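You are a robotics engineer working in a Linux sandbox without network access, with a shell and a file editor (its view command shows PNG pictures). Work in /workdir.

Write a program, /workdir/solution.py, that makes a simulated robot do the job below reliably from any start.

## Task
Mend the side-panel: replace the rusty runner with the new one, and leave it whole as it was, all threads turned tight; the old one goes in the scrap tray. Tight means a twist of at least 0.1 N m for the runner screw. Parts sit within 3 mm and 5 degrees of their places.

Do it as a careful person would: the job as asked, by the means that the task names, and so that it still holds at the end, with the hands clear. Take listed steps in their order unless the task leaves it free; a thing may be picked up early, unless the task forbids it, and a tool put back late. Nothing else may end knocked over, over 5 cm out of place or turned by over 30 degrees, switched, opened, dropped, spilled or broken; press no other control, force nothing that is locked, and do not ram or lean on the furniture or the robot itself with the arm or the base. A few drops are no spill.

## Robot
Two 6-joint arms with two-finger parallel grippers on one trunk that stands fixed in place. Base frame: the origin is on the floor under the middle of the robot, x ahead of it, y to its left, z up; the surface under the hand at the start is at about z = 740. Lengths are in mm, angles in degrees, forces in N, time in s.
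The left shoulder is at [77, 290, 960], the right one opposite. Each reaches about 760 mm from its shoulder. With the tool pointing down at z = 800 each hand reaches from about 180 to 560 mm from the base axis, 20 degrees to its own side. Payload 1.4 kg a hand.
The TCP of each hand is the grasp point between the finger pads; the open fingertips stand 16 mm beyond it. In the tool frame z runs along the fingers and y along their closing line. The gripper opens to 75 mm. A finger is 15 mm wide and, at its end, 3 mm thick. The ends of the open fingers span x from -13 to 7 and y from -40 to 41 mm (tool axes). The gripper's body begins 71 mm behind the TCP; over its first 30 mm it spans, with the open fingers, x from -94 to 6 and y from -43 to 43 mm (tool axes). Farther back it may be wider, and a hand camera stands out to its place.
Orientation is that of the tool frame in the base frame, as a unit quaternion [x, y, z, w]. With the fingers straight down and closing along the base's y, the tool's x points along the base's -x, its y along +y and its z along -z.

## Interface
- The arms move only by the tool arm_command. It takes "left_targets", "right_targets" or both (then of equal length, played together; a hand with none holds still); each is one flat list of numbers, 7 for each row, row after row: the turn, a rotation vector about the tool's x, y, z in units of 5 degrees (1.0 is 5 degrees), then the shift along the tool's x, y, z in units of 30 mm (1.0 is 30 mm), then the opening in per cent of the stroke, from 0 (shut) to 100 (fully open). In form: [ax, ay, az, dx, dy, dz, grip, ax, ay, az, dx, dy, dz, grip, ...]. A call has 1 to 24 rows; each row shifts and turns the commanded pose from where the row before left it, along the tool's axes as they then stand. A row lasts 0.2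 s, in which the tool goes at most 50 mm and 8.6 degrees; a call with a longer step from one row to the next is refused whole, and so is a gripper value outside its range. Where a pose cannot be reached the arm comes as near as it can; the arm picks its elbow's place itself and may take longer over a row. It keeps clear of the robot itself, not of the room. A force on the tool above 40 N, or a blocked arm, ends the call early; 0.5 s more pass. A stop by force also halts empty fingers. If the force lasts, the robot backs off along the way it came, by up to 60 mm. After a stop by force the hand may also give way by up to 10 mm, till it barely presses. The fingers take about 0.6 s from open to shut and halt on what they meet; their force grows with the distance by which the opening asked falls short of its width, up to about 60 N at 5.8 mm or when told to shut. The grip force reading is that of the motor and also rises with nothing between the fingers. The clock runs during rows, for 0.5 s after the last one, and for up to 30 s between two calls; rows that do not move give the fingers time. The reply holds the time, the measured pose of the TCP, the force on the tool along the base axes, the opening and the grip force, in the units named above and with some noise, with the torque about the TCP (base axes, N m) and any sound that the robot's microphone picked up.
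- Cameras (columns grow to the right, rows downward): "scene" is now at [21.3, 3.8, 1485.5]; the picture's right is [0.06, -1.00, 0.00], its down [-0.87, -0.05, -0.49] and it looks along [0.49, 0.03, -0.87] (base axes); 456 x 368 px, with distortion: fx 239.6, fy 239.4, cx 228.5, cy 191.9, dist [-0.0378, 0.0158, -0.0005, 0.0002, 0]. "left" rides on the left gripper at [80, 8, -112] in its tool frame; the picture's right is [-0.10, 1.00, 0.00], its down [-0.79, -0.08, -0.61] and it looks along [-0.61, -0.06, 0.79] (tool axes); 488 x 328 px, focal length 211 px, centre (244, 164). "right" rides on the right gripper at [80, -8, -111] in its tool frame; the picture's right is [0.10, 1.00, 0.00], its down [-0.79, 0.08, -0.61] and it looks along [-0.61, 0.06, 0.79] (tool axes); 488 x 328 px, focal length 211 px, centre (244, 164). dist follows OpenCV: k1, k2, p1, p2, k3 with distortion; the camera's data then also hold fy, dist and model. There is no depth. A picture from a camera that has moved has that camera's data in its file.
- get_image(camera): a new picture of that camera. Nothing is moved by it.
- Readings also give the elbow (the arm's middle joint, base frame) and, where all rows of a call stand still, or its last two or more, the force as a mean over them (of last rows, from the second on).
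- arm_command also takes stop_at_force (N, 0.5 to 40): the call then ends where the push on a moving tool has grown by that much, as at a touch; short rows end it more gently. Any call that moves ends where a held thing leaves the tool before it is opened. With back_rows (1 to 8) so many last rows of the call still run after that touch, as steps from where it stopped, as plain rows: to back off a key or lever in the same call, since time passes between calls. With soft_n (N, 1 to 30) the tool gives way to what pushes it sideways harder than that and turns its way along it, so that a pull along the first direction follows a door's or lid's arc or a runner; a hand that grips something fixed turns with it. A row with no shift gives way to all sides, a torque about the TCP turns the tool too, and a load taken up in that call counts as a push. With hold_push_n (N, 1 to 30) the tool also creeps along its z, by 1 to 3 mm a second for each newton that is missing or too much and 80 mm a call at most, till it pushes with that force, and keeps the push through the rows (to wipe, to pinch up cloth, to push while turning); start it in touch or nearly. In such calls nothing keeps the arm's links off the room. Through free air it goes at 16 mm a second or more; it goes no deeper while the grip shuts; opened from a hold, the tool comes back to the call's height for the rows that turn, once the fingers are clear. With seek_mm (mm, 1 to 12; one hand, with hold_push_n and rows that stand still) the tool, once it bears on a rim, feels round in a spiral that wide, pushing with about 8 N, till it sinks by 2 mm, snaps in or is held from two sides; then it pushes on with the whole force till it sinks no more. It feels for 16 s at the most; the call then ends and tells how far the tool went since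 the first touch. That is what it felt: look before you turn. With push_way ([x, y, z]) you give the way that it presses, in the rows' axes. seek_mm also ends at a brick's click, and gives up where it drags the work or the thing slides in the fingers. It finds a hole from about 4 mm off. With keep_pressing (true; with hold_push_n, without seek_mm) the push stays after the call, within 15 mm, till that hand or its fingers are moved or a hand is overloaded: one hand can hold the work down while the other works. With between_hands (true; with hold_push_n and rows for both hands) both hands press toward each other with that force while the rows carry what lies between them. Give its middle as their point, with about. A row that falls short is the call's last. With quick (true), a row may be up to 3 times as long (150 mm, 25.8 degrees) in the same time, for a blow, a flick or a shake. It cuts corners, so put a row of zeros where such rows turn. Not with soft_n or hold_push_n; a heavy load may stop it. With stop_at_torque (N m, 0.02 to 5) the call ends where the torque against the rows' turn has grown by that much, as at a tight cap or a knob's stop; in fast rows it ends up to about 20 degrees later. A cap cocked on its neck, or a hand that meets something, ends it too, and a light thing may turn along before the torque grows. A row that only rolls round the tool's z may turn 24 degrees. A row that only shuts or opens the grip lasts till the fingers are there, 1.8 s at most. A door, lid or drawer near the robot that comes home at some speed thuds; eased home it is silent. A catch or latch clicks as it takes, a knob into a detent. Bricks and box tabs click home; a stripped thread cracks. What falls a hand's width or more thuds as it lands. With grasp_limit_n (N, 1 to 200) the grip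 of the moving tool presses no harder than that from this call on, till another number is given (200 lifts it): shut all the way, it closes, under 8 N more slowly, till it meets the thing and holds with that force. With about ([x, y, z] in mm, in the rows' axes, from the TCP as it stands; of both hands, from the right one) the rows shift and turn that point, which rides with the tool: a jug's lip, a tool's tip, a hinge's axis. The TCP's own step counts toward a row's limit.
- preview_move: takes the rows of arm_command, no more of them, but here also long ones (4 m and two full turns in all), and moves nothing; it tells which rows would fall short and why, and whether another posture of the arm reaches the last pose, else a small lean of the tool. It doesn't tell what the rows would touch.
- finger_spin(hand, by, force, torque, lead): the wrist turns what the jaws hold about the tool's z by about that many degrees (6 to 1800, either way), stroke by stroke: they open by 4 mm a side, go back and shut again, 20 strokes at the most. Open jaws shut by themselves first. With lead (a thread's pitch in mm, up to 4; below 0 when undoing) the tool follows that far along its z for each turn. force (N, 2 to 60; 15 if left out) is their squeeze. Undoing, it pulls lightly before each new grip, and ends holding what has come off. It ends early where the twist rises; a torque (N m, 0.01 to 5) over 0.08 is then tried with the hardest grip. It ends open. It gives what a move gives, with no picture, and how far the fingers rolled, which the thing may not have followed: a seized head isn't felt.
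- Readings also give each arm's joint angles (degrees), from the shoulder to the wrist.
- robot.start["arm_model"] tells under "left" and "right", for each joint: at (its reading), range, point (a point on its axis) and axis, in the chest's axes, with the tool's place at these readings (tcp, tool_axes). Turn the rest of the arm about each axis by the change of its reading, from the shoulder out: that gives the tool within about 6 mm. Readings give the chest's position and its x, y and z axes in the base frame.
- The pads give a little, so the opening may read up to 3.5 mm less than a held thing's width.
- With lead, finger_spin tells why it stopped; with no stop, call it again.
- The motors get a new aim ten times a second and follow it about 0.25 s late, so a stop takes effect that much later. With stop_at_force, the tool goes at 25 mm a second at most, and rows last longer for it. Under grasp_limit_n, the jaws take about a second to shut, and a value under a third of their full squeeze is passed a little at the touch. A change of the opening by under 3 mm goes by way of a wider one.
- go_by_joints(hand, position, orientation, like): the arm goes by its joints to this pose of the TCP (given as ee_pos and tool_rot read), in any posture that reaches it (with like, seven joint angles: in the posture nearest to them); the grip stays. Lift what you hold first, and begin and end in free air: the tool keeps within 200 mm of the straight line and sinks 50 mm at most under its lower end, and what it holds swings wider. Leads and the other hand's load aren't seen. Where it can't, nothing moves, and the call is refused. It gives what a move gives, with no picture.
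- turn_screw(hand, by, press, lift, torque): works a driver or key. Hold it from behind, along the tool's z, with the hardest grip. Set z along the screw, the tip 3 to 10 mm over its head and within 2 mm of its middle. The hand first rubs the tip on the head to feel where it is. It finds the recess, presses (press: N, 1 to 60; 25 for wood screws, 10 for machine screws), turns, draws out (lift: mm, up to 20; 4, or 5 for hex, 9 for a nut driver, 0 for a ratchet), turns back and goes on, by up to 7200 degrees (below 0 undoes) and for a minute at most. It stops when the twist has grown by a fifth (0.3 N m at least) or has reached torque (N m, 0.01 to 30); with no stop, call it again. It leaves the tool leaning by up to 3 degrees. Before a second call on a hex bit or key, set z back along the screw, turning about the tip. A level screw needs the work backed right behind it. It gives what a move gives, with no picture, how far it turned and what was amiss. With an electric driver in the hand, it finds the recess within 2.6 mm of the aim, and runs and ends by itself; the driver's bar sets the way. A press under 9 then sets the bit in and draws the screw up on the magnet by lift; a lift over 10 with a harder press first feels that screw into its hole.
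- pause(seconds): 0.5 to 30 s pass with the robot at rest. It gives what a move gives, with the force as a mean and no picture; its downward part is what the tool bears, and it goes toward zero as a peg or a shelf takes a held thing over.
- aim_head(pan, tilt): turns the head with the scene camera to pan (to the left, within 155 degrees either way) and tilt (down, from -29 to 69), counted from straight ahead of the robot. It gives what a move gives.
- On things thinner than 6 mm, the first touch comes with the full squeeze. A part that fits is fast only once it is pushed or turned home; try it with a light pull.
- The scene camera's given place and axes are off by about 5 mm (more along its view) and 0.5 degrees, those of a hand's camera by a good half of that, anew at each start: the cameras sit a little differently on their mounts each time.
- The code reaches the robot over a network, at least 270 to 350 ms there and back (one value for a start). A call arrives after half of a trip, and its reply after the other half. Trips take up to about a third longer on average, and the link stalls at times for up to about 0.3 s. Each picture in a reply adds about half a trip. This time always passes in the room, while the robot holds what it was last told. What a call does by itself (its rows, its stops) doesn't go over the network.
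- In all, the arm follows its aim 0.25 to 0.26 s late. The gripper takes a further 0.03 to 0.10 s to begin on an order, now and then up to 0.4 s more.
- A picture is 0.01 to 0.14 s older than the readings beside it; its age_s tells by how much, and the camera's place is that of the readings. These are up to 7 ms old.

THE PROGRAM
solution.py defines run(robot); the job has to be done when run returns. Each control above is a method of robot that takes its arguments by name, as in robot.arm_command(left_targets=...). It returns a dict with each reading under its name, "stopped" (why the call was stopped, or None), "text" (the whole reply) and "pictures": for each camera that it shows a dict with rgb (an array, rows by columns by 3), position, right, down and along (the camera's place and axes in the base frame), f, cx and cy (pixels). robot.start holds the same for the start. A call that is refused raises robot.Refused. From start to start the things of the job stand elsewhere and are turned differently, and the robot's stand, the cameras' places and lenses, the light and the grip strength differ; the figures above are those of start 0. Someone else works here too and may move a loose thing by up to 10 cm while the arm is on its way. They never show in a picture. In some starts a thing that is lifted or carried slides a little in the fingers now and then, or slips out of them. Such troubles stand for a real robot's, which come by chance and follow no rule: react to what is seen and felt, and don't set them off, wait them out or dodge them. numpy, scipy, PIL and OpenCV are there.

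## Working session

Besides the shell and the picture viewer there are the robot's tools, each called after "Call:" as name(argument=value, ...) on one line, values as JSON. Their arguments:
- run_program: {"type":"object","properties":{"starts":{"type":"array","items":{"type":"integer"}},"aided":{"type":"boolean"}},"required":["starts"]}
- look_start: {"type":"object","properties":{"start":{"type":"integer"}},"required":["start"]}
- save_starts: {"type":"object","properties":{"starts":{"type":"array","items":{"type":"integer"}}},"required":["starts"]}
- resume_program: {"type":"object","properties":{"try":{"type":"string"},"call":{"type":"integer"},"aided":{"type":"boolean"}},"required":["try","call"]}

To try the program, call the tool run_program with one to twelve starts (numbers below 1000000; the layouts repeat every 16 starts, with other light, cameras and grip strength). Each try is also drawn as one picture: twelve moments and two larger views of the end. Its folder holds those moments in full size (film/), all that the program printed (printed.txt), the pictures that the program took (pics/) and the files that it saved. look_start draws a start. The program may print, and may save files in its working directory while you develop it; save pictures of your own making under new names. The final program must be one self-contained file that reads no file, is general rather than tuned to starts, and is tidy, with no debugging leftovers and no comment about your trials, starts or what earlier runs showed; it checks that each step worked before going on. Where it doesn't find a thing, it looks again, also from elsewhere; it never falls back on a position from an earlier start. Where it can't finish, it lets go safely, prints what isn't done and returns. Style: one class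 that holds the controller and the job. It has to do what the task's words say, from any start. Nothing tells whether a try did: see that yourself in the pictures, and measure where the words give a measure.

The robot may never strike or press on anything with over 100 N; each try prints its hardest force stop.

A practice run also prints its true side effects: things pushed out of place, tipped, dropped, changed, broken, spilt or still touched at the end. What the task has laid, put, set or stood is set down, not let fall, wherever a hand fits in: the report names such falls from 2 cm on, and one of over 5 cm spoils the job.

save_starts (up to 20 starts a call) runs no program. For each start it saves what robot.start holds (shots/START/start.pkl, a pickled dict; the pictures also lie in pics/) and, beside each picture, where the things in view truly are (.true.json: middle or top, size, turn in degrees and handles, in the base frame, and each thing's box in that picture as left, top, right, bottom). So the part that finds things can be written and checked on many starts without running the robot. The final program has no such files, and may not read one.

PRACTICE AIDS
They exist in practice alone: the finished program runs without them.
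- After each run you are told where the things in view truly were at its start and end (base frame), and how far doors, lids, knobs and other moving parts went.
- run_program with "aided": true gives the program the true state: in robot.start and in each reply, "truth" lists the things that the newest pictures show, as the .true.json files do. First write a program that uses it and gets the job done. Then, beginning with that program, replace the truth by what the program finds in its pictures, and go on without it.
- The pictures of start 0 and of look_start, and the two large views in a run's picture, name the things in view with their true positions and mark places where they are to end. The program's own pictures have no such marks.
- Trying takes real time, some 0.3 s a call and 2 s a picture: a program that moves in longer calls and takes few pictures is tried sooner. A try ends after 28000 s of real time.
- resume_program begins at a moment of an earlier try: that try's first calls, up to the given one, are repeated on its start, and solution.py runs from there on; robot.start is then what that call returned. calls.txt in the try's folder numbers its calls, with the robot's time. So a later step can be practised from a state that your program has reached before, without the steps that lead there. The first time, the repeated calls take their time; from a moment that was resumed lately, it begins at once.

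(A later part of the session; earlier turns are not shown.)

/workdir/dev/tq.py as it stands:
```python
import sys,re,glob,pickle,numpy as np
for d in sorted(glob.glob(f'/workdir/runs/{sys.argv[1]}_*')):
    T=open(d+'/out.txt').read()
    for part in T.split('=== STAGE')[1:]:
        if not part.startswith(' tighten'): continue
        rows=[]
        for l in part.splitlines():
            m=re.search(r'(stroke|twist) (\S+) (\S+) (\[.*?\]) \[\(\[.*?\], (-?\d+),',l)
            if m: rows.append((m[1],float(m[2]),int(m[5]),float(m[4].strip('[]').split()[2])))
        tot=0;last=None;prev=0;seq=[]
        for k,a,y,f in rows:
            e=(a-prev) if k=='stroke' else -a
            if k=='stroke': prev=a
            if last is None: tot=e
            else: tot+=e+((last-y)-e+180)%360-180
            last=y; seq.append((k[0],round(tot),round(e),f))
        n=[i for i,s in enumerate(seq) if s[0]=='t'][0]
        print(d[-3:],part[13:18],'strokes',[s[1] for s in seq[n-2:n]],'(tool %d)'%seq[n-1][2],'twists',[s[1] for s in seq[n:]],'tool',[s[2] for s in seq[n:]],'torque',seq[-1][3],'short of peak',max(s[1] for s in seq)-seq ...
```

```bash
cd /workdir && cat src/c_vision.py src/d_move.py src/e_find.py
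```

```text
    # ------------------------------------------------------------------ pictures

    @staticmethod
    def project(view, camera, points):
        seen = (np.asarray(points, float) - camera[:3, 3]) @ camera[:3, :3]
        return seen[..., :2] / np.maximum(seen[..., 2:], 1) * view["f"] + view["centre"]

    @staticmethod
    def sample(image, pixels):
        pixels = np.float32(pixels - 0.5)
        return cv2.remap(image, pixels[..., 0], pixels[..., 1], cv2.INTER_LINEAR)

    @staticmethod
    def slopes(view, blur):
        """Slopes of brightness and warmth, scaled so that a step reads about its height."""
        if blur not in view["slopes"]:
            free = np.float32(~view["mask"])[..., None]
            looks = cv2.GaussianBlur(view["looks"] * free, (0, 0), blur)
            looks /= cv2.GaussianBlur(free, (0, 0), blur)[..., None] + 1e-4
            both = [cv2.Sobel(looks, cv2.CV_32F, k, 1 - k, ksize=1) for k in (1, 0)]
            inner = cv2.erode(free, np.ones((3, 3)), borderValue=0)[..., None]
            view["slopes"][blur] = np.dstack(both) * inner * np.float32(1.25 * np.hypot(blur, 0.9))
        return view["slopes"][blur]

    @staticmethod
    def cast(body, eye, targets):
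        """Where rays first meet a body (1 is at the target), and how it looks there."""
        rays = targets - eye + 1e-9
        low, high = ((body["boxes"][:, None, k:k + 3] - eye) / rays for k in (0, 3))
        enter = np.minimum(low, high)
        reach = np.where((enter.max(2) < np.maximum(low, high).min(2)) & (enter.max(2) > 0), enter.max(2), np.inf)
        first, each = reach.argmin(0), np.arange(len(rays))
        looks = body["boxes"][first, 6:] - np.outer(enter[first, each].argmax(1) < 2, (0.45, 0))
        reach = reach[first, each]
        return reach, np.where(np.isfinite(reach)[:, None], looks, body["ground"])

    def edges(self, view, body, camera):
        """The edge points that should show, their normals in the picture and their contrast."""
        eye, points, along = camera[:3, 3], body["points"], body["along"]
        depth = (points - eye) @ camera[:3, 2]
        across = np.cross(along, points - eye)
        across *= (1.2 * depth / view["f"] / np.linalg.norm(across, axis=1))[:, None]
        sides = np.array([self.cast(body, eye, points + across * side)[1] for side in (1, -1)])
        sides = np.nan_to_num(np.where(np.isnan(sides) & (sides[::-1] > -0.8), sides[::-1], sides))
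        contrast = sides[0] - sides[1]
        contrast = np.where(body["contrast"].any(1)[:, None], body["contrast"], contrast)
        size = np.linalg.norm(contrast, axis=1)
        keep = (size > 0.2) & (depth > 30) & ((1 - self.cast(body, eye, points)[0]) * depth < 0.3)
        points, along, across = points[keep], along[keep], across[keep]
        pixels = self.project(view, camera, points)
        normals = (self.project(view, camera, points + along) - pixels) @ [[0, 1], [-1, 0]]
        normals *= np.sign(((self.project(view, camera, points + across) - pixels) * normals).sum(1))[:, None]
        normals /= np.linalg.norm(normals, axis=1)[:, None] + 1e-9
        return points, normals, contrast[keep] / size[keep, None]

    @staticmethod
    def strength(slopes, normals, contrast, either):
        """From 0 to 1: how well the slopes agree with an edge of this direction and contrast."""
        dx, dy = (slopes[..., k] * contrast[..., 0] + slopes[..., k + 1] * contrast[..., 1] for k in (0, 2))
        step = dx * normals[..., 0] + dy * normals[..., 1]
        step = np.abs(step) if either else step
        return step, np.maximum(step - np.abs(dx * normals[..., 1] - dy * normals[..., 0]), 0)

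    def pixel_rates(self, view, camera, points, normals):
        """Pixels that each edge point moves along its normal for each unit of a nudge of the camera."""
        seen = (points - camera[:3, 3]) @ camera[:3, :3]
        depth = seen[:, 2:]
        rate = np.c_[normals / depth, -(normals * seen[:, :2]).sum(1)[:, None] / depth ** 2] @ camera[:3, :3].T
        return -view["f"] * np.c_[rate, np.radians(np.cross(points, rate))]

    def in_sight(self, view, pixels):
        return self.sample(view["clear"], pixels[None])[0] > 0.99

    def search(self, view, body, camera, spread, count=500):
        """Coarse to fine random search for the nudges of the camera under which the body fits best."""
        points, normals, contrast = self.edges(view, body, camera)
        values, axes = np.linalg.eigh(spread)
        root = axes * np.sqrt(np.maximum(values, 0))
        near = np.all(np.abs(self.project(view, camera, points) - view["centre"]) < view["centre"] + 20, axis=1)
        if near.sum() < 20:
            return [np.zeros(6)]
        pick = self.random.permutation(np.flatnonzero(near))[:300]
        points, normals, contrast = points[pick], normals[pick], contrast[pick]
        width = np.sqrt(((self.pixel_rates(view, camera, points, normals) @ root) ** 2).sum(1).mean())
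        best, scale = np.zeros((1, 6)), 1.4
        while True:
            tries = np.r_[best, best[self.random.integers(len(best), size=count)]
                          + scale * self.random.normal(size=(count, 6))]
            steps = tries @ root.T
            turns = Rotation.from_rotvec(steps[:, 3:], degrees=True).as_matrix()
            pixels = self.project(view, camera, (points - steps[:, None, :3]) @ turns)
            blur = 2.0 ** np.clip(round(np.log2(width * scale / 3)), 0, 3)
            fit = self.strength(self.sample(self.slopes(view, blur), pixels), normals, contrast, body["either"])[1]
            score = (fit / (fit + 0.15)).sum(1) - 0.5 * (tries ** 2).sum(1)
            best = tries[np.argsort(-score)[:25]]
            if width * scale < 1.2:
                return best[[0, 3, 12]] @ root.T
            scale *= 0.68

    def refine(self, view, body, camera, spread, step):
        """Draws the edges onto the picture: the nudge, its spread, and the points that fit and show."""
        slopes, know = self.slopes(view, 0.7), np.linalg.inv(spread + 1e-6 * np.eye(6))
        for reach in (3.5, 2.5, 2, 1.5, 1.5):
            moved = nudge(step) @ camera
            points, normals, contrast = self.edges(view, body, moved)
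            pixels = self.project(view, moved, points)
            shown = self.in_sight(view, pixels) if len(points) else np.zeros(0, bool)
            if shown.sum() < 15:
                return step, spread, 0.0, 1
            points, normals, contrast, pixels = (a[shown] for a in (points, normals, contrast, pixels))
            offsets, each = np.arange(-reach - 1, reach + 1.1, 0.5), np.arange(len(points))
            rise, fit = self.strength(self.sample(slopes, pixels[:, None] + offsets[:, None] * normals[:, None]),
                                      normals[:, None], contrast[:, None], body["either"])
            peak = (rise[:, 2:-2] >= rise[:, 1:-3]) & (rise[:, 2:-2] > rise[:, 3:-1])
            fit = peak * (fit / (fit + 0.08))[:, 2:-2]
            at = (fit * np.exp(-(offsets[2:-2] / reach) ** 2)).argmax(1)
            around = at[:, None] + np.arange(5)
            hump = np.maximum(rise[each[:, None], around] - 0.6 * rise[each, at + 2][:, None], 0) + 1e-9
            miss, fit = (hump * offsets[around]).sum(1) / hump.sum(1), fit[each, at]
            rates, change = self.pixel_rates(view, moved, points, normals), np.zeros(6)
            for _ in range(4):
                left = miss - rates @ change
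                weight = 1.5 * fit ** 2 / (1 + (left / (0.3 * reach + 0.2)) ** 2) ** 2
                sure = rates.T @ (rates * weight[:, None]) + know
                change = np.linalg.solve(sure, rates.T @ (weight * miss) - know @ step)
            step = apart(nudge(change) @ nudge(step))
        return step, np.linalg.inv(sure), (fit * np.exp(-(left / 0.9) ** 2)).sum(), len(points)

    def fit(self, view, body, camera, spread):
        """Fits a body, from a camera pose in the body's frame that is known within this spread."""
        fits = [self.refine(view, body, camera, spread, step) for step in self.search(view, body, camera, spread)]
        return max(fits, key=lambda found: found[2])

    def locate(self, view, body, guess, spread):
        """A body's pose in the jig's frame from a guess at it, or None if it isn't seen there."""
        camera = inv(guess) @ view["camera"]
        step, _, good, shown = self.fit(view, body, camera, spread)
        self.fit_score = good, shown  # DEV
        return view["camera"] @ inv(nudge(step) @ camera) if good > max(20, 0.35 * shown) else None

    @staticmethod
    def prepare_looks(rgb):
        colour = np.float32(rgb) + 25
        return np.dstack([np.log(colour.mean(2)), np.log(colour[..., 0] / colour[..., 2])])

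    def prepare(self, picture):
        rgb = picture["rgb"]
        if "dist" in picture:
            lens = np.array([[picture["f"], 0, picture["cx"] - 0.5], [0, picture["fy"], picture["cy"] - 0.5], [0, 0, 1]])
            plain = lens.copy()
            plain[1, 1] = picture["f"]
            rgb = cv2.undistort(rgb, lens, np.asarray(picture["dist"], float), None, plain)
        axes = Rotation.from_matrix(np.array([picture[k] for k in ("right", "down", "along")], float).T)
        view = {"rgb": rgb, "f": picture["f"], "centre": np.array([picture["cx"], picture["cy"]]),
                "looks": self.prepare_looks(rgb), "given": frame(axes.as_matrix(), picture["position"])}
        return self.masked(view, [])

    def masked(self, view, solids, margin=4):
        """The view less the outlines of these solids, each a set of corners in the camera's frame."""
        mask = np.uint8(view.get("mask", np.zeros(view["rgb"].shape[:2])))
        for corners in solids:
            if corners[:, 2].min() < 10:
                continue
            outline = cv2.convexHull(np.int32(self.project(view, np.eye(4), corners)))
            cv2.fillConvexPoly(mask, outline, 1)
            cv2.polylines(mask, [outline], True, 1, 2 * margin + 1)
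        clear = cv2.erode(np.float32(mask == 0), np.ones((7, 7)), borderValue=0)
        return {**view, "mask": mask > 0, "clear": clear, "slopes": {}}

    @staticmethod
    def hand_solids(gap):
        """The fingers and the gripper's body, in the tool's frame."""
        fingers = [(FINGER[k:k + 2].reshape(-1, 3) + (0, gap / 2, 0)) * (1, side, 1) for k in (0, 1) for side in (-1, 1)]
        return fingers + [list(product((-75, 8), (-52, 52), (-60, -100)))]
    # ------------------------------------------------------------------ moving

    def call(self, name, **arguments):
        reply = getattr(self.robot, name)(**arguments)
        self.now.update(reply)
        return reply

    def look(self, hand):
        view = self.take_in(hand, self.call("get_image", camera=hand)["pictures"][hand])
        if self.doubts > 5:
            raise Failed("the jig and the panel no longer look as they should")
        return view

    def send(self, hand, path, **options):
        """Plays one row for each (pose as read, opening in mm); longer steps are split. Tells why it stopped."""
        rows, aims, aim, scale = [], [], self.aim[hand], 3 if options.get("quick") else 1
        for pose, gap in path:
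            step = apart(inv(aim) @ pose)
            count = int(np.ceil(max(np.linalg.norm(step[:3]) / 48, np.linalg.norm(step[3:]) / 8.4, 1e-3) / scale))
            for k in range(count):
                shift = spin(-step[3:] * k / count) @ step[:3] / count
                rows.append([*step[3:] / count / 5, *shift / 30, min(100.0, gap / 0.75)])
                aims.append(aim @ nudge(step * (k + 1) / count))
            aim = pose
        self.aim[hand], self.grip[hand] = path[-1]
        for first in range(0, len(rows), 24):
            numbers = [float(number) for row in rows[first:first + 24] for number in row]
            reply = self.call("arm_command", **{hand + "_targets": numbers}, **options)
            short = next((text for name, text in reply.items() if "out of reach" in name), None)
            if reply["stopped"]:
                self.aim[hand] = self.reading(hand)
            elif short:                 # the row that falls short is the call's last
                self.aim[hand] = aims[first + int(re.findall(r"row (\d+)", short)[-1]) - 1]
            if hand in self.laden and (self.gap(hand) < 2 or "left the tool" in str(reply["stopped"])):
                self.laden.remove(hand)
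                raise Slipped(f"the {hand} hand lost what it carried")
            if reply["stopped"] or short:
                return reply["stopped"] or short
        return None

    def follow(self, hand, poses, gap=None, lag=0, **options):
        """Sets the grip, then plays a row for each pose in the jig's frame, allowing for a lag of the joints."""
        angles, path = self.joints(hand), [] if gap is None else [(self.aim[hand], gap)]
        for pose in poses:
            angles = self.angles_for(hand, pose, angles)[0]
            path.append((self.forward(hand, angles - lag)[0], self.grip[hand] if gap is None else gap))
        return self.send(hand, path, **options)

    def squeeze(self, hand, gap):
        return self.send(hand, [(self.aim[hand], gap)])

    def release(self, hand, gap, heights):
        """Opens the fingers where they are, and rises by these heights."""
        self.laden.discard(hand)
        self.held.pop(hand, None)
        self.follow(hand, [], gap, grasp_limit_n=200)
        self.follow(hand, [raised(self.tool(hand), height) for height in heights])

    def bearing(self, hand, place):
        """The direction from the shoulder to a place in the jig's frame."""
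        x, y, _ = place - carry(inv(self.jig(self.state)), self.chain[hand]["shoulder"])
        return np.degrees(np.arctan2(y, x))

    def posture(self, hand, pose):
        """Joint angles for a pose, and how many degrees they keep from where the arm is not to be trusted."""
        side, bearing = (1 if hand == "right" else -1), self.bearing(hand, pose[:3, 3])
        guess = np.array([side * (bearing + self.state[3]), 30, 80, 50, 90, side * wrap(bearing - yaw_of(pose) - 180)])
        angles, miss = self.angles_for(hand, pose, guess)
        low, high = self.chain[hand]["range"].T
        return angles, min(*(angles - low - 4), *(high - angles - 4), angles[2] - 42) - miss

    def room(self, pose, balls):
        """How far balls (x, y, z, radius) that ride with a pose keep from the electric driver and its block."""
        if self.driver is None:
            return np.inf
        points = carry(pose, balls[:, :3])
        width = np.where(points[:, 2] - balls[:, 3] < 75, 65, 25)
        return (np.linalg.norm(points[:, :2] - self.driver, axis=1) - balls[:, 3] - width).min()

    def ground(self, points, margin):
        """The height of the jig, what is on it and the tray under these points, or within a margin beside them."""
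        heads = [box(-5, 5, -5, 5, 0, out + 4.6, STEEL, hole) for hole, out in self.screws.items()]
        boxes, x, y = np.array(JIG_BOXES + self.on_panel + heads), points[..., :1], points[..., 1:2]
        left, front, right, back = (boxes[:, (0, 1, 3, 4)] + (-margin, -margin, margin, margin)).T
        heights = np.where((x > left) & (x < right) & (y > front) & (y < back), boxes[:, 5], -1).max(-1)
        inside = self.in_tray(points)
        return np.select([np.abs(inside) < 3 + max(margin, 0), inside > 0], [28, self.tray[2, 3]], heights)

    def in_tray(self, points):
        """How far inside the tray's rim these points are."""
        return ((47, 142) - np.abs(carry(inv(self.tray), points)[..., :2])).min(-1)

    def clearance(self, pose, gaps, margin):
        """How high the hand, at each of these openings, keeps over the jig and over what may lie on the table."""
        fingers = carry(pose, [(FINGER_EDGES + (0, gap / 2, 0)) * (1, side, 1) for gap in gaps for side in (-1, 1)])
        body = carry(pose, HAND_CORNERS)
        return min((fingers[..., 2] - self.ground(fingers, margin)).min(),
                   (body[:, 2] - np.maximum(self.ground(body, 30), 28) - 6).min())

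    def ease(self, hand, poses):
        """The least margin, of the joints in degrees or of the hand from the driver in mm, at these poses."""
        return min(min(self.posture(hand, pose)[1], self.room(pose, HAND_BALLS)) for pose in poses)

    def route(self, hand, angles, poses):
        """Joint angles, a row apart, that lead evenly through the poses; the shoulder makes up for any dip."""
        steps = []
        for pose in poses:
            goal = self.posture(hand, pose)[0]
            way = [self.forward(hand, between)[0] for between in np.linspace(angles, goal, 7)]
            moves = np.array([apart(inv(one) @ other) for one, other in zip(way, way[1:])])
            rows = 6 * max(np.linalg.norm(moves[:, :3], axis=1).max() / 46, np.linalg.norm(moves[:, 3:], axis=1).max() / 8)
            heights = np.linspace(carry(way[0], CORNER)[2], carry(way[-1], CORNER)[2], int(rows) + 2)
            for between, height in zip(np.linspace(angles, goal, len(heights))[1:], heights[1:]):
                pose, rates = self.forward(hand, between)
                between[1] += max(0, height - 3 - carry(pose, CORNER)[2]) / min(rates[2, 1], -2)
                steps.append(between)
            angles = goal
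        return steps

    def travel(self, hand, poses, gap=None):
        gap = self.grip[hand] if gap is None else gap
        steps = self.route(hand, self.joints(hand), poses)
        if self.send(hand, [(self.forward(hand, angles)[0], gap) for angles in steps]):
            raise Failed(f"the {hand} arm was stopped on its way")

    def lifted(self, hand, height=CRUISE):
        """The tool's pose straight above where it is, with the fingertips at least this high."""
        pose = self.tool(hand)
        return raised(pose, max(0, height - carry(pose, CORNER)[2]))

    def park(self, hand):
        side = 1 if hand == "left" else -1
        rest = inv(self.jig(self.state)) @ frame(pointing(25 * side, 10), (230, 420 * side, TABLE_Z + 220))
        if np.linalg.norm(self.tool(hand)[:3, 3] - rest[:3, 3]) > 60:
            self.travel(hand, [self.lifted(hand, 110), rest])

    def go_over(self, hand, pose, gap=None):
        """Clears the other arm away and brings this one to cruising height over a pose."""
        self.park(HANDS[hand == "left"])
        over = raised(pose, max(0, CRUISE - carry(pose, CORNER)[2]))
        far = np.linalg.norm(over[:2, 3] - self.tool(hand)[:2, 3]) > 220
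        self.travel(hand, [self.lifted(hand)] + [raised(over, 30)] * int(far) + [over], gap)

    def trailing(self, hand):
        """By how many degrees each joint is off its command."""
        angles = self.joints(hand)
        return angles - self.inverse(hand, self.aim[hand], angles)[0]

    def approach(self, hand, pose, via=()):
        """Comes down to a pose with each joint turning its own way, so that friction always leaves the same lag."""
        start = self.joints(hand)
        steps = self.route(hand, start, via)
        goal = self.angles_for(hand, pose, steps[-1] if via else start)[0]
        rise = self.angles_for(hand, raised(pose, 30), goal)[0] - goal
        upward = np.where(self.forward(hand, goal)[1][2] < -1, -1, 1)
        swing = np.where(np.abs(rise) > 0.4, np.sign(rise), upward) * np.maximum(2.8 - np.abs(rise), 0)
        way = [(0, 22), (0.5, 34), (1, 36), (1, 34), (0.5, 28), (0, 19), (0, 11), (0, 5), (0, 0)][2 * bool(via):]
        steps += [self.angles_for(hand, raised(pose, height), goal)[0] + share * swing for share, height in way]
        if self.send(hand, [(self.forward(hand, angles - self.lag[hand])[0], self.grip[hand]) for angles in steps]):
            return
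        if np.abs(self.trailing(hand)).max() > 6:       # the command is not what it was taken for
            self.aim[hand], self.lag[hand] = self.reading(hand), np.zeros(6)
        elif self.force(hand)[2] < 4:
            anew = np.abs(goal - self.rested[hand]).max() > 6
            self.lag[hand] = self.lag[hand] + (1 if anew else 0.6) * (self.trailing(hand) - self.lag[hand])
            self.rested[hand] = goal
        else:
            self.lag[hand] = self.lag[hand] - rise / 6
        self.say("   lag", self.trailing(hand), apart(inv(pose) @ self.tool(hand)))

    def settle(self, hand, pose, points, tolerance, tries=5):
        """Hovers until these points of the tool are where this pose has them; tells by how much they miss."""
        for _ in range(tries):
            self.approach(hand, pose)
            miss = np.linalg.norm((carry(self.tool(hand), points) - carry(pose, points)) * (1, 1, 0.4), axis=-1).max()
            if miss < tolerance:
                break
        self.say("  settled", _ + 1, round(miss, 2))
        return miss

    def sink(self, hand, pose, depth, **options):
        """Goes on slowly downward from a pose that was settled at."""
        depths = np.linspace(0, depth, int(np.ceil(abs(depth) / 4)) + 1)[1:]
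        return self.follow(hand, [raised(pose, -down) for down in depths], lag=self.lag[hand], **options)

    # ------------------------------------------------------------------ finding things

    def top_view(self, view, camera, height, yaw):
        """Cues from 0 to 1 on a level plane, in axes turned by yaw: rows run along x and columns along y."""
        pixels = self.project(view, inv(flat(0, 0, height, yaw)) @ camera, GRID)
        colour = np.log(np.float32(self.sample(view["rgb"], pixels)) + 25)
        table = np.median(colour[70:-70:3, 70:-70:3], axis=(0, 1))
        red, green, blue = np.moveaxis(colour - table, 2, 0)
        light = cv2.GaussianBlur((red + green + blue) / 3, (0, 0), 0.6)
        across, along = np.abs(np.gradient(light))
        edge = np.maximum(across - along, 0)
        redness = 2 * red - 3 * green + blue
        cues = {"warm": (red - blue) / 0.4, "red": redness / 0.5 - 0.4, "dark": -light / 0.6,
                "light": light / 0.3 - 1, "blue": (blue - red) / 0.5 - 1, "edge": edge / (edge + 0.04),
                "rust": np.minimum(1.3 - np.abs(redness - 0.55) / 0.35, (0.1 - light) / 0.3)}
        return {name: np.float32(np.clip(cue, 0, 1)) for name, cue in cues.items()}

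    def on_grid(self, mask, places):
        return self.sample(np.float32(mask), (places[..., 1::-1] - GRID[0, 0, :2]) / 4 + 0.5)

    def spot(self, view, camera, height, stencil, allowed, yaws):
        """The level pose at which a stencil matches best, of those with their middle allowed, and its score."""
        axis, parts, best = np.arange(-248, 249, 4), [{} for _ in stencil], (None, -1)
        for kernels, terms in zip(parts, stencil):
            for cue, x0, x1, y0, y1, weight in terms:
                patch = np.outer((axis >= x0) & (axis <= x1), (axis >= y0) & (axis <= y1))
                kernels[cue] = kernels.get(cue, 0) + np.float32(patch * weight / patch.sum())
        for yaw in yaws:
            cues, places = self.top_view(view, camera, height, yaw), carry(flat(0, 0, 0, yaw), GRID)
            score = self.on_grid(allowed, places)
            for kernels in parts:
                score *= np.maximum(sum(cv2.filter2D(cues[cue], -1, kernel) for cue, kernel in kernels.items()), 0)
            at = np.unravel_index(score.argmax(), score.shape)
            if score[at] > best[1]:
                best = flat(*places[at], yaw), score[at]
        return best

    def table_top(self, view, camera):
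        """The part of the grid that is near and on the table: the plain ground round the jig, with its gaps filled."""
        cues = self.top_view(view, camera, 0, 0)
        labels = cv2.connectedComponents(np.uint8((cues["warm"] < 0.2) & (cues["dark"] < 0.6)), connectivity=4)[1]
        ground = labels == 1 + np.bincount(labels[115:-115, 90:-90].ravel())[1:].argmax()
        self.bare = np.float32(ground)
        table = cv2.fillConvexPoly(np.zeros(ground.shape, np.uint8), cv2.convexHull(cv2.findNonZero(np.uint8(ground))), 1)
        shoulders = carry(camera @ inv(view["given"]), [self.chain[hand]["shoulder"] for hand in HANDS])
        near = np.linalg.norm(GRID[..., None, :2] - shoulders[:, :2], axis=3).min(2) < 720
        return (cv2.erode(table, np.ones((9, 9))) > 0) & near

    def scene(self, attempt=0):
        """A picture from the head with the arms out of the way; further attempts look from a little aside."""
        for hand in HANDS:
            self.park(hand)
        if attempt:
            pan, tilt = self.head
            self.call("aim_head", pan=pan + 12 * (-1) ** attempt, tilt=min(tilt, 64))
        return self.prepare(self.call("get_image", camera="scene")["pictures"]["scene"])

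    def find_jig(self, view):
        """The scene camera's pose in the jig's frame, or None."""
        camera = inv(flat(450, 0, TABLE_Z)) @ view["given"]
        pose, score = self.spot(view, camera, 20, JIG_STENCIL, np.linalg.norm(GRID, axis=2) < 350, range(0, 360, 4))
        if score < 0.6:
            return None
        step, _, good, shown = self.fit(view, self.fixture(), inv(pose) @ camera, spread_of(6, 6, 3, 0.3, 0.3, 2))
        return nudge(step) @ inv(pose) @ camera if good > 0.4 * shown else None

    def survey(self):
        """Finds the jig, and the electric driver that stands tall beside it."""
        for attempt in range(3):
            view = self.scene(attempt)
            camera = self.find_jig(view)
            if camera is not None:
                jig = view["given"] @ inv(camera)
                self.state[:4] = jig[0, 3], jig[1, 3], 0, yaw_of(jig)
                self.from_base = inv(jig)
                driver, score = self.spot(view, camera, 172, DRIVER_STENCIL, self.table_top(view, camera), [0])
                self.driver = driver[:2, 3] if score > 0.2 else None
                return
        raise Failed("the panel's jig was not found")

    def find(self, name, stencil, height, least, yaws, within, middle=(0, 0)):
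        """The level pose of a loose thing within a distance of a place, as the head sees it now."""
        for attempt in range(3):
            view = self.scene(attempt)
            camera = self.from_base @ view["given"]
            allowed = self.table_top(view, camera) & (np.linalg.norm(GRID[..., :2] - middle, axis=2) < within)
            pose, score = self.spot(view, camera, height, stencil, allowed, yaws)
            self.say(name, score, apart(pose))
            if score > least:
                return pose
        raise Failed(f"the {name} was not found")

    def find_tray(self):
        self.tray = raised(self.find("scrap tray", TRAY_STENCIL, 18, 0.3, range(0, 180, 4), 560), 4)

    def resting(self, pose):
        """How a runner comes to rest on what is under a pose."""
        under = np.array([(x, y, 1) for x in (-18, 0, 18) for y in range(-118, 119, 4)])
        heights = np.maximum(self.ground(carry(level(pose, 0), under), -3), 0)
        across, along, height = linprog((0, 0, 1), -under, -heights, bounds=(None, None)).x
        return level(pose, height) @ frame(spin(np.degrees(np.arctan([along, -across, 0]))))

    def find_runner(self, kind, last=None):
        """Where a runner rests, as the head sees it: anywhere, or about the pose it was last known in."""
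        where = (range(0, 360, 4), 480) if last is None else (yaw_of(last) + np.arange(-44, 45, 4), 150, last[:2, 3])
        pose = self.resting(self.find(kind["name"], kind["stencil"], 6, 0.12, *where))
        if pose[2, 3] > 3:
            pose = self.resting(self.find(kind["name"], kind["stencil"], pose[2, 3] + 7, 0.1, *where))
        self.say("rests", apart(pose), self.true("rusty runner" if kind is OLD else "runner"))
        return pose

    def locate_runner(self, hand, kind, guess, spread):
        """A runner's pose in a new picture of a hand's, or None; its slots have to show dark where that pose has them."""
        self.hidden = [] if hand in self.held else runner_solids(guess)
        view = self.look(hand)
        pose = self.locate(view, kind["on panel" if guess[2, 3] > 15 else "on table"], guess, spread)
        if pose is None:
            self.say("no runner", self.fit_score)
            return None
        marks = carry(pose, [[(x, y, 1.3) for x in (0, -7, 7)] for y, _ in SLOTS])
        pixels = self.project(view, view["camera"], marks)
        light = self.sample(view["looks"], pixels)[self.in_sight(view, pixels[:, 0]), :, 0]
        darker = light[:, 1:].mean(1) - light[:, 0]
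        self.say("runner", "%d/%d" % self.fit_score, darker, apart(inv(guess) @ pose))
        return pose if len(darker) and darker.mean() > kind["slots"] else None
```

```bash
cd /workdir && cat src/g_fallen.py src/h_runners.py src/i_job.py; python3 dev/tq.py 025
```

```text
    # ------------------------------------------------------------------ fallen screws

    def overlook(self, place, known):
        """Views down on a place from three sides, each with how screw-like it looks where no known screw is."""
        def viewing(hand, turn, lean):
            return placed(pointing(self.bearing(hand, place) + turn, lean), CORNER + (1.3 * lean - 28, 0, 0), (*place[:2], 70))

        views = []
        hand = max(HANDS, key=lambda hand: min(self.ease(hand, [viewing(hand, 0, 14)]), 15) + (hand == "left"))
        for turn in (0, -50, 50):
            poses = [viewing(hand, turn, lean) for lean in (0, 7, 14, 22, 30, 38)]
            poses = [pose for pose in poses if self.ease(hand, [pose]) > 3]
            if poses:
                self.go_over(hand, poses[0], 50)
                views.append(self.glints(self.look(hand), known))
        return views

    def glints(self, view, known):
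        """The view with a cue for bare metal: grey, rich in detail and unlike what lies round it."""
        light, warmth = np.moveaxis(view["looks"], 2, 0)
        around = self.prepare_looks(cv2.medianBlur(view["rgb"], 19))
        grey = np.clip(1.5 - 4 * (warmth - np.percentile(around[~view["mask"], 1], 15)), 0, 1)
        odd = np.clip(np.maximum(np.abs(light - around[..., 0]) / 0.35, (around[..., 1] - warmth) / 0.45), 0, 1)
        detail = np.sqrt(np.maximum(cv2.cornerMinEigenVal(light.copy(), 3), 0))
        others = self.masked(view, [carry(inv(view["camera"]), screw_solids(pose)[1]) for pose in known], 1)
        return {**view, "glints": np.float32(grey * (0.4 * odd + detail / (detail + 0.1)) * ~others["mask"]),
                "open": cv2.erode(np.float32(~view["mask"]), np.ones((21, 21)), borderValue=0)}

    def screw_kernel(self, view, place, pose):
        """A kernel that compares the inside of a screw's outline with its surroundings."""
        inside, middle = np.zeros((180, 180), np.uint8), self.project(view, view["camera"], place)
        for solid in screw_solids(flat(*place) @ pose):
            pixels = 4 * (self.project(view, view["camera"], solid) - middle) + 90
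            cv2.fillConvexPoly(inside, cv2.convexHull(np.int32(np.clip(pixels, 0, 180))), 1)
        ring = cv2.dilate(inside, cv2.getStructuringElement(cv2.MORPH_ELLIPSE, (33, 33))) - inside
        kernel = inside / inside.sum() - 0.7 * ring / max(ring.sum(), 1)
        return 16 * cv2.resize(kernel, (45, 45), interpolation=cv2.INTER_AREA)

    def match_screw(self, views, middle, half, turn):
        """The score and the pose of the screw, lying or upright, that fits the views best in a small square."""
        side = np.linspace(-half, half, 31)
        places = np.dstack([*np.meshgrid(side + middle[0], side + middle[1]), np.zeros((31, 31))])
        places[..., 2] = self.ground(places, -1.7)
        middle = np.median(places, axis=(0, 1))
        over_hole = np.linalg.norm(places[..., None, :] - (PANEL_HOLES + STAND_HOLES), axis=3).min(2) < 2.5
        poses = [(flat(0, 0, 0, yaw) @ LYING, places) for yaw in range(0, 360, turn)]
        poses += [(STANDING, places - over_hole[..., None] * (0, 0, depth)) for depth in (6.5, 9, 12)]
        scores, seen = np.zeros((len(poses), 31, 31)), np.zeros((31, 31))
        for view in views:
            pixels = self.project(view, view["camera"], places)
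            shown = self.sample(view["open"], pixels) > 0.99
            if shown.any():
                low, high = np.maximum(np.int32(pixels[shown].min(0)) - 30, 0), np.int32(pixels[shown].max(0)) + 30
                seen += shown
                for score, (pose, at) in zip(scores, poses):
                    match = cv2.filter2D(view["glints"][low[1]:high[1], low[0]:high[0]], -1, self.screw_kernel(view, middle, pose))
                    score += shown * self.sample(match, self.project(view, view["camera"], at) - low)
        scores *= (self.ground(places, 3) < places[..., 2] + 3) / np.maximum(seen, 2)
        kind, *at = np.unravel_index(scores.argmax(), scores.shape)
        return scores.max(), flat(*poses[kind][1][tuple(at)]) @ poses[kind][0]

    def known_screws(self, misses):
        """The screws in their holes and in the jig's corners, and what twice proved to be no screw."""
        corners = [in_hole((74 * x, 161 * y, 20.2), -3) for x in (-1, 1) for y in (-1, 1)]
        wrong = [one for one, other in combinations(misses, 2) if np.linalg.norm((one - other)[:3, 3]) < 4]
        return [in_hole(hole, out) for hole, out in self.screws.items()] + corners + wrong

    def find_screw(self, near, known):
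        """The pose of a fallen screw; looks about a place first, then farther round."""
        around = [np.array([x, y, 0]) for x in (-140, -20, 100) for y in range(-200, 341, 135)]
        for place in [near] + sorted(around, key=lambda place: np.linalg.norm(place - near)):
            for _ in range(2):
                views = self.overlook(place, known)
                cells = [place[:2] + cell for cell in product(range(-60, 61, 30), repeat=2)]
                score, screw = max((self.match_screw(views, cell, 15, 20) for cell in cells), key=lambda match: match[0])
                self.say("screw?", place, round(score, 2), carry(screw, (0, 0, 7)), screw[2, 2], self.screws_true(screw[:2, 3]))
                if score < 0.3:
                    break
                moved, place = np.linalg.norm((screw[:3, 3] - place)[:2]), carry(screw, (0, 0, 7))
                if moved < 35:
                    score, screw = self.match_screw(views, place, 4, 5)
                    if score > 0.38:
                        return screw
                    break
        raise Failed("a fallen screw was not found")

    def screw_grips(self, screw, turns, shifts=((0, 0),)):
        """The ways to grip a loose screw, as (cost, hand, pose): best across its head, else from end to end or askew."""
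        grips, lowest = [], carry(screw, (0, 0, SHANK + 1.6))[2] - 5.6
        for turn, shift, lean in product(turns, shifts, LEANS):
            across = turn % 180 == 0 or screw[2, 2] > 0.5
            middle = carry(screw, (0, 0, SHANK + 1.6 if across else 7))
            pose = placed(pointing(yaw_of(screw) + turn, lean), PAD + (*shift, 0), middle)
            pose = raised(pose, lowest - carry(pose, [CORNER, (-5, 0, 16)])[:, 2].min())
            gaps = (18, 13, 8) if across else (22, 17, 12)
            room = next((room for room in (3, 1.5, 0) if self.clearance(raised(pose, 3), gaps, room) > 0), None)
            for hand in HANDS if room is not None else ():
                margin = self.ease(hand, [pose, raised(pose, 55)])
                cost = 10 * (not across) + abs(wrap(4 * turn)) / 12 + 2 * np.hypot(*shift) + 4 * (3 - room) + max(0, 6 - margin)
                grips += [(cost, hand, pose)] * int(margin > 0)
        return sorted(grips, key=lambda grip: grip[0])

    def plan_rescue(self, screw, hole):
        """The hand, its pose at a fallen screw and the one in which it lets go, and whether that is in the hole.

        Gripped with the fingers leaning one way, a lying screw comes upright as they lean the other way.
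        Where they can't, it is first laid where they can.
        """
        def righting(screw, grips):
            """The best (cost, hand, grip, goal) that stands this screw in the hole."""
            plans = [(60, None, None, None)]
            for cost, hand, grip in grips:
                held = inv(grip) @ screw
                for worse, rot in stances[hand]:
                    tilt = np.degrees(np.arccos(np.clip(rot[2] @ held[:3, 2], -1, 1)))
                    plans.append((cost + worse + tilt, hand, grip, placed(rot, held[:3, 3], hole)))
            return min(plans, key=lambda plan: plan[0])

        stances = {hand: [] for hand in HANDS}
        for hand, turn, lean in product(HANDS, range(-100, 101, 25), LEANS):
            pose = placed(pointing(self.bearing(hand, hole) + turn, lean), PAD, np.add(hole, (0, 0, 10)))
            margin = self.ease(hand, [pose, raised(pose, 55)])
            if margin > 0 and self.clearance(pose, [20], 3) > 0:
                stances[hand].append((8 - min(margin, 8) + abs(turn) / 50, pose[:3, :3]))
        grips = self.screw_grips(screw, range(0, 360, 90))
        plans = [(*righting(screw, grips), True)]
        grips = grips or self.screw_grips(screw, range(0, 360, 15), ((0, 0), (-4, 0), (4, 0), (0, -3), (0, 3)))
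        for rank, place in enumerate([np.add(hole, (-11 if hole[0] < 0 else 11, 0, 0)), (15, 110, RIM), (15, 0, RIM)]):
            if min(plan[0] for plan in plans) < (50 if rank else 20):
                break
            for laid in (flat(*place, yaw) @ LYING for yaw in range(0, 360, 30)):
                later = 14 + 5 * rank + righting(laid, self.screw_grips(laid, (0, 180)))[0]
                for cost, hand, grip in grips:
                    goal = laid @ inv(screw) @ grip
                    if self.clearance(raised(goal, 3), [22], 3) > 0 and self.ease(hand, [goal, raised(goal, 55)]) > 2:
                        plans.append((later + cost / 2, hand, grip, goal, False))
                        break
        plans = [plan for plan in plans if plan[1]]
        if not plans:
            raise Failed("a fallen screw lies where the fingers can't get at it")
        self.say("rescue plan", [round(plan[0]) for plan in plans])
        return min(plans, key=lambda plan: plan[0])[1:]

    def rescue(self, near, spare):
        """Finds a fallen screw and stands it in a spare hole of the stand; gives the hole in which it then is."""
        misses = []
        for _ in range(14):
            screw = self.find_screw(near, self.known_screws(misses))
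            for hole in PANEL_HOLES + STAND_HOLES:
                if hole not in self.screws and np.linalg.norm(screw[:2, 3] - hole[:2]) < 3 and screw[2, 3] < hole[2] - 2:
                    self.screws[hole] = loose_in(hole)
                    return hole
            hand, grip, goal, upright = self.plan_rescue(screw, spare)
            self.say("rescue", hand, upright, [(round(yaw_of(p)), round(np.degrees(np.arcsin(-p[2, 0])))) for p in (grip, goal)])
            self.go_over(hand, grip, 22 if abs(grip[:3, 1] @ screw[:3, 2]) > 0.1 else 18)
            for height in (30, 24):
                self.approach(hand, raised(grip, height))
                self.look(hand)
            self.settle(hand, raised(grip, 24), PAD, 1.0, 3)
            self.sink(hand, raised(grip, 24), 26)
            self.squeeze(hand, 0)
            gripped, near = self.tool(hand), screw[:3, 3]
            held = inv(gripped) @ screw
            self.say("gripped", self.gap(hand), carry(held, (0, 0, SHANK + 1.6)), self.ft(hand)[0], self.screws_true(near))
            if not (self.has_screw(hand) if upright else 2.5 < self.gap(hand) < 17):
                misses += [screw] * (self.gap(hand) < 2)
                self.release(hand, 20, (10, 25))
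                continue
            held[1, 3] = (inv(grip) @ screw)[1, 3]
            goal = goal @ inv(grip) @ screw @ inv(held)
            self.laden.add(hand)
            try:
                self.follow(hand, [raised(gripped, height) for height in (8, 18, 28)])
                if self.force(hand)[2] < -4.5:      # something fixed is between the fingers
                    self.follow(hand, [raised(gripped, height) for height in (14, 4, -4)])
                    self.release(hand, 20, (10, 25))
                    misses.append(screw)
                    continue
                self.go_over(hand, goal)
                self.approach(hand, raised(goal, 16))
                self.look(hand)
                if upright:
                    self.approach(hand, raised(goal, 9))
                    self.look(hand)
                    self.put_screw(hand, goal, held[:3, 3], spare, 8)
                else:
                    self.settle(hand, raised(goal, 16), PAD, 2, 2)
                    self.sink(hand, raised(goal, 16), 19)
                    self.release(hand, 22, (10, 25))
            except Slipped as slip:
                print(f"Looking for a screw: {slip}.")
            near = carry(self.tool(hand), PAD)
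        raise Failed("a fallen screw could not be put back")

    # ------------------------------------------------------------------ runners

    def plan_grip(self, pose, goals):
        """The hand, its pose in the runner's frame and the goal that suit best, of (cost, pose) goals."""
        plans = []
        for hand, way, offset, lean in product(HANDS, (-90, 90), (-45, -20, 0, 20, 45), (10, 18, 26, 34)):
            grip = placed(pointing(way, lean), CORNER, (0, offset, 0))
            margin = self.ease(hand, [raised(pose, height) @ grip for height in (0, 60)])
            if margin < -3:
                continue
            free = next((room for room in (9, 6, 3, 1) if self.clearance(raised(pose @ grip, 6), (64, 58, 52), room) > 0), -3)
            for cost, goal in goals:
                least = min(margin, free, self.ease(hand, [raised(goal, height) @ grip for height in (0, 45)]))
                plans.append((min(least, 8) + 4 * min(least - 3, 0) - cost - abs(offset) / 20 - lean / 15, hand, grip, goal))
        if not plans:
            raise Failed("a runner is out of reach")
        self.say("plan", max(plans, key=lambda plan: plan[0])[:2])
        return max(plans, key=lambda plan: plan[0])[1:]

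    def sweep(self, hand, start, goal):
        """Tool poses that take the held runner level from one pose to another, clear of the driver."""
        grip, balls = inv(self.held[hand]), np.array([(0, y, 0, 25) for y in range(-110, 111, 55)])

        def azimuth(pose):
            bearing = self.bearing(hand, (pose @ grip)[:3, 3])
            return bearing + wrap(yaw_of(pose @ grip) + 180 - bearing)

        first = np.array([*start[:2, 3], yaw_of(start)])
        last = np.array([*goal[:2, 3], yaw_of(start) + azimuth(goal) - azimuth(start)])
        plans = []
        for share, turned, back in product((0.5, 0.1, 0.9), (0.5, 0.1, 0.9), (0, 50, 100)):
            via = first + (last - first) * (share, share, turned) - (back, 0, 0)
            way = [flat(x, y, CRUISE, yaw) for x, y, yaw in (*np.linspace(first, via, 4), *np.linspace(via, last, 4)[1:])]
            margin = min(self.ease(hand, [pose @ grip for pose in way]) + 15, *(self.room(pose, balls) for pose in way))
            plans.append((min(margin, 20) - back / 50 - abs(share - turned), way))
        self.say("sweep", max(plans, key=lambda plan: plan[0])[0])
        return [pose @ grip for pose in max(plans, key=lambda plan: plan[0])[1]]

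    def take_runner(self, hand, kind, pose, grip, spread):
        """Grips a runner across its walls, a little above its underside; tells where it lay, or None if it isn't there."""
        self.go_over(hand, pose @ grip, 64)
        pose = self.locate_runner(hand, kind, pose, spread)
        if pose is None:
            return None
        self.approach(hand, raised(pose @ grip, 24))
        pose = self.locate_runner(hand, kind, pose, spread / 9)
        if pose is None:
            return None
        self.settle(hand, raised(pose @ grip, 19), CORNER, 1.5)
        self.sink(hand, raised(pose @ grip, 19), 14)
        self.say("landed", apart(inv(pose) @ self.tool(hand) @ inv(grip)), self.ft(hand)[0])
        self.follow(hand, [], 0, grasp_limit_n=200)
        self.say("gripped", self.gap(hand), apart(inv(pose) @ self.tool(hand) @ inv(grip)), self.ft(hand)[0])
        if not 38 < self.gap(hand) < 50:
            self.release(hand, self.gap(hand) + 16, (8, 20, 40, 60))
            return None
        held = inv(self.tool(hand)) @ pose      # the pads square its walls and centre it
        self.held[hand] = frame(spin(np.degrees(np.cross(held[:3, 0], (0, np.sign(held[1, 0]), 0))))) @ held
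        self.held[hand][1, 3], self.hidden = 0, []
        self.laden.add(hand)
        return pose

    def ease_in(self, hand):
        """Works the held runner into its pocket: tilted, so that one edge drops in and slides to a corner."""
        def holding(x, y, z, tilt):
            edge = frame(spin([0, tilt, 0]), SEAT + (x + 22.5, y, z))
            return edge @ flat(-22.5, 0) @ inv(self.held[hand])

        def slide(*step, **options):
            way = np.linspace(at, at + step, int(np.abs(step).max() / 4) + 3)[1:]
            self.follow(hand, [holding(*station) for station in way], lag=self.lag[hand], **options)
            at[:] += step
            at[2] += np.clip(0.8 * (self.force(hand)[2] - 3.5), -1.5, 3)
            self.say("  slid", at, apart(inv(flat(*SEAT)) @ self.tool(hand) @ self.held[hand]), self.ft(hand)[0], self.true("runner"))
            return (self.tool(hand) @ self.held[hand])[:2, 3] - SEAT[:2]

        def shove(way):
            place = slide(*11 * way, 0, 0)
            for _ in range(5):
                arrived = place @ way > -0.8
                place = slide(*4.5 * way, 0, 0)
                if arrived:
                    break

        at = np.array([-3.5, 3.5, 9, 4])
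        self.settle(hand, holding(*at), carry(self.held[hand], ENDS), 1.5, 3)
        slide(0, 0, -14, 0, grasp_limit_n=18)
        shove(np.array([0, -1]))
        at[1] = max(at[1], -9)
        shove(np.array([1, 0]))
        slide(0, 0, -2, -6)
        slide(-at[0], -at[1], 0, 2)
        slide(0, 0, 3, 0)

    def lay_runner(self, hand, kind, goal):
        """Sets a held runner down: the old one in the tray, the new one in the pocket or at a lay-by."""
        if kind is OLD:
            self.look(hand)
            self.settle(hand, raised(goal, 28) @ inv(self.held[hand]), carry(self.held[hand], ENDS), 5, 3)
            self.sink(hand, raised(goal, 28) @ inv(self.held[hand]), 33)
            return
        self.approach(hand, raised(goal, 18) @ inv(self.held[hand]))
        seen = self.locate_runner(hand, kind, self.tool(hand) @ self.held[hand], spread_of(1, 4, 1, 1, 0.3, 0.5))
        if seen is not None:
            self.held[hand] = inv(self.tool(hand)) @ seen
        if hole_miss(goal) < 1:
            self.ease_in(hand)
        else:
            self.approach(hand, raised(goal, 9) @ inv(self.held[hand]))
            self.sink(hand, raised(goal, 9) @ inv(self.held[hand]), 14, grasp_limit_n=18)

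    def move_runner(self, kind, pose, fallen, goals):
        """Takes a runner to the best of some goals; gives the hand and where it let go of it, or None, None."""
        hand, grip, goal = self.plan_grip(pose, goals)
        self.say("goal", apart(goal), apart(grip))
        pose = self.take_runner(hand, kind, pose, grip, spread_of(8, 8, 4, 3, 5, 4) if fallen else spread_of(6, 6, 2, 1, 1, 3))
        if pose is None:
            return None, None
        try:
            self.follow(hand, [raised(self.tool(hand), height) for height in (6, 14, 24)])
            self.travel(hand, self.sweep(hand, pose, goal))
            self.say("carried", self.gap(hand), self.true("rusty runner" if kind is OLD else "runner"))
            self.lay_runner(hand, kind, goal)
        except Slipped as slip:
            print(f"Looking for the {kind['name']}: {slip}.")
        pose = self.tool(hand) @ self.held[hand]
        self.say("letting go", apart(pose), self.ft(hand)[0], self.true("rusty runner" if kind is OLD else "runner"))
        self.release(hand, self.gap(hand) + 16, (8, 20, 40, 60))
        return hand, pose

    def scrap_old_runner(self):
        """Lays the rusty runner in the tray, and looks that it lies within the rim."""
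        last, fallen, self.on_panel = None, not self.on_panel, []
        for _ in range(6):
            self.find_tray()
            pose = self.find_runner(OLD, last) if fallen else flat(*SEAT)
            self.say("in tray?", self.in_tray(carry(pose, ENDS)))
            if self.in_tray(carry(pose, ENDS)).min() > 4:
                self.hidden = []
                return
            _, last = self.move_runner(OLD, pose, fallen, [(0, self.tray @ flat(0, 0, 0, yaw)) for yaw in (0, 180)])
            fallen = True
        raise Failed("the rusty runner is not in the tray")

    def lay_bys(self):
        """Places, each with a cost, at which to change grip: askew on the panel, or on the bare table before it."""
        askew = [(15 + abs(y) / 20, flat(-40, y, RIM, yaw)) for yaw in (-20, 20) for y in (-40, 0, 40)]
        before = [flat(-145, y, 0, yaw) for yaw in (-8, 8) for y in (-240, -180, -120, -40, 40)]
        footprint = np.dstack([*np.mgrid[-32:33:8, -136:137:8], np.zeros((9, 35))])
        return askew + [(20, pose) for pose in before if self.on_grid(self.bare, carry(pose, footprint)).mean() > 0.97]

    def seat_new_runner(self):
        """Lays the new runner over the panel's holes, by way of a lay-by where one grip can't turn it so far."""
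        pose, fallen = self.find_runner(NEW), False
        for _ in range(9):
            hand, last = self.move_runner(NEW, pose, fallen, [(0, flat(*SEAT))] + self.lay_bys())
            pose = hand and self.locate_runner(hand, NEW, self.resting(last), spread_of(3, 3, 1.5, 0.3, 0.3, 1.5))
            self.say("lies", pose is not None and (apart(inv(flat(*SEAT)) @ pose), hole_miss(pose)), self.true("runner"))
            fallen = pose is None
            if fallen:
                pose = self.find_runner(NEW, last)
            elif hole_miss(pose) < 1.8:
                self.on_panel, self.hidden = runner_boxes(MIRROR, SEAT), []
                return
        raise Failed("the new runner is not in its pocket")

    # ------------------------------------------------------------------ the job

    def calibrate(self, hand):
        """Shows the jig to a hand's camera from several sides."""
        hole = max(PANEL_HOLES, key=lambda hole: self.ease(hand, [self.pinching(hand, hole, 20)]))
        self.go_over(hand, raised(self.pinching(hand, hole, 20), 110), 20)
        self.look(hand)
        for turn in (-45, 45):
            self.travel(hand, [raised(self.pinching(hand, hole, 25, turn), 55)])
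            self.look(hand)

    def begin(self):
        self.survey()
        self.find_tray()
        for hand in HANDS:
            self.calibrate(hand)

    def withdraw(self):
        """Sets down whatever is held and takes both hands out of the way."""
        for hand in HANDS:
            pose = self.tool(hand)
            if hand in self.laden:
                self.laden.remove(hand)
                depths = np.linspace(0, self.clearance(pose, [self.gap(hand)], 0), 9)[1:]
                self.follow(hand, [raised(pose, -depth) for depth in depths], stop_at_force=8)
            if carry(pose, CORNER)[2] < 150:
                self.release(hand, self.gap(hand) + 12 * (self.grip[hand] == 0), (10, 25))
        for hand in HANDS:
            self.park(hand)

    def steps(self):
        screws = list(zip(("first", "second", "third"), PANEL_HOLES, STAND_HOLES))
        return [("find the panel", self.begin),
                *[(f"undo the {name} screw", self.undo_screw, hole) for name, hole, _ in screws],
                *[(f"take the {name} screw out", self.move_screw, hole, spare) for name, hole, spare in screws],
                ("scrap the rusty runner", self.scrap_old_runner),
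                ("seat the new runner", self.seat_new_runner),
                *[(f"put the {name} screw in", self.move_screw, spare, hole) for name, hole, spare in screws[2:] + screws[:2]],
                *[(f"tighten the {name} screw", self.tighten_screw, hole, spare) for name, hole, spare in screws],
                ("take the hands away", self.withdraw)]

    def attempt(self, name, step, *arguments):
        """Does a step, up to three times, withdrawing after each failure; tells whether it worked."""
        for _ in range(3):
            try:
                step(*arguments)
                return True
            except (Failed, self.robot.Refused) as failure:
                print(f"Could not {name}: {failure}.")
            try:
                self.withdraw()
            except (Failed, self.robot.Refused) as failure:
                print(f"Could not withdraw: {failure}.")
        return False

    def mend(self):
        steps = self.steps()
        while steps and self.attempt(*steps[0]):
            del steps[0]
        print("Not done: " + ", ".join(step[0] for step in steps) + "." if steps else "The side-panel is mended.")
t80 first strokes [2137, 2187] (tool 51) twists [2187, 2187, 2187] tool [1, 2, 17] torque 0.16 short of peak 0
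t80 secon strokes [2191, 2203] (tool 4) twists [2214, 2217, 2233] tool [10, 2, 17] torque 0.16 short of peak 0
t80 third strokes [2163, 2223] (tool 60) twists [2224, 2224, 2224] tool [3, 2, 18] torque 0.18 short of peak 0
t81 first strokes [1990, 2189] (tool 198) twists [2188, 2188, 2193] tool [7, 1, 17] torque 0.18 short of peak 0
t81 secon strokes [2203, 2207] (tool 9) twists [2207, 2207, 2207] tool [6, 2, 18] torque 0.28 short of peak 0
t81 third strokes [2199, 2183] (tool 2) twists [2181, 2179, 2190] tool [1, 2, 18] torque 0.36 short of peak 9
t82 first strokes [2139, 2173] (tool 50) twists [2181, 2181, 2188] tool [9, 2, 18] torque 0.23 short of peak 0
t82 secon strokes [2202, 2207] (tool 41) twists [2207, 2207, 2208] tool [1, 1, 18] torque 0.16 short of peak 0
t82 third strokes [2200, 2199] (tool 6) twists [2199, 2198, 2198] tool [2, 1, 18] torque 0.17 short of peak 2
t84 first strokes [2191, 2208] (tool 28) twists [2209, 2209, 2209] tool [1, 1, 18] torque 0.05 short of peak 0
t84 secon strokes [2193, 2206] (tool 29) twists [2207, 2207, 2207] tool [1, 1, 18] torque 0.17 short of peak 0
t84 third strokes [2202, 2210] (tool 3) twists [2211, 2211, 2211] tool [1, 1, 17] torque 0.14 short of peak 0
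t87 first strokes [2109, 2191] (tool 81) twists [2191, 2191, 2191] tool [2, 2, 17] torque 0.22 short of peak 0
t87 secon strokes [2161, 2171] (tool 41) twists [2183, 2183, 2188] tool [12, 2, 18] torque 0.18 short of peak 0
t87 third strokes [2170, 2193] (tool 28) twists [2196, 2198, 2201] tool [1, 1, 18] torque 0.21 short of peak 0
t88 first strokes [2069, 2206] (tool 132) twists [2206, 2206, 2206] tool [1, 1, 18] torque 0.13 short of peak 0
t88 secon strokes [2043, 2187] (tool 88) twists [2194, 2198, 2201] tool [6, 1, 17] torque 0.27 short of peak 0
t88 third strokes [1912, 2048] (tool 134) twists [2097, 38, 38, 38, 38] tool [49, -1936, 1, 1, 17] torque 0.28 short of peak 2059
t89 first strokes [2136, 2182] (tool 49) twists [2180, 2183, 2186] tool [1, 2, 17] torque 0.15 short of peak 0
t89 secon strokes [2111, 2207] (tool 105) twists [2206, 2206, 2207] tool [3, 2, 17] torque 0.26 short of peak 0
t89 third strokes [2125, 2186] (tool 72) twists [2187, 2188, 2190] tool [1, 1, 18] torque 0.13 short of peak 0
t90 first strokes [2102, 2177] (tool 88) twists [2178, 2179, 2189] tool [2, 2, 17] torque 0.24 short of peak 0
t90 secon strokes [2082, 2181] (tool 106) twists [2185, 2186, 2192] tool [4, 2, 18] torque 0.08 short of peak 0
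t90 third strokes [2065, 2177] (tool 108) twists [2179, 2181, 2193] tool [5, 3, 17] torque 0.23 short of peak 0
t91 first strokes [2131, 2177] (tool 52) twists [2181, 2183, 2190] tool [4, 2, 18] torque 0.22 short of peak 0
t91 secon strokes [2106, 2199] (tool 79) twists [2199, 2199, 2199] tool [1, 2, 17] torque 0.23 short of peak 0
t91 third strokes [2142, 2180] (tool 46) twists [2189, 2193, 2200] tool [9, 2, 17] torque 0.3 short of peak 0
t92 first strokes [2047, 2197] (tool 144) twists [2206, 2210, 2227] tool [9, 4, 18] torque 0.22 short of peak 0
t92 secon strokes [2109, 2188] (tool 82) twists [2188, 2190, 2197] tool [2, 2, 17] torque 0.25 short of peak 0
t92 third strokes [2195, 2198] (tool 3) twists [2198, 2198, 2199] tool [1, 2, 18] torque 0.3 short of peak 0
t94 first strokes [2143, 2214] (tool 89) twists [2214, 2214, 2214] tool [9, 2, 18] torque 0.23 short of peak 0
t94 secon strokes [2202, 2214] (tool 41) twists [2214, 2214, 2214] tool [1, 1, 18] torque 0.18 short of peak 0
t94 third strokes [2174, 2210] (tool 41) twists [2211, 2211, 2211] tool [4, 2, 17] torque 0.33 short of peak 0
t95 first strokes [2183, 2182] (tool 20) twists [2179, 2181, 2191] tool [3, 6, 17] torque 0.35 short of peak 0
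t95 secon strokes [2008, 2205] (tool 195) twists [2207, 2207, 2208] tool [2, 2, 16] torque 0.29 short of peak 0
t95 third strokes [2202, 2208] (tool 23) twists [2208, 2208, 2208] tool [2, 4, 16] torque 0.21 short of peak 0
```

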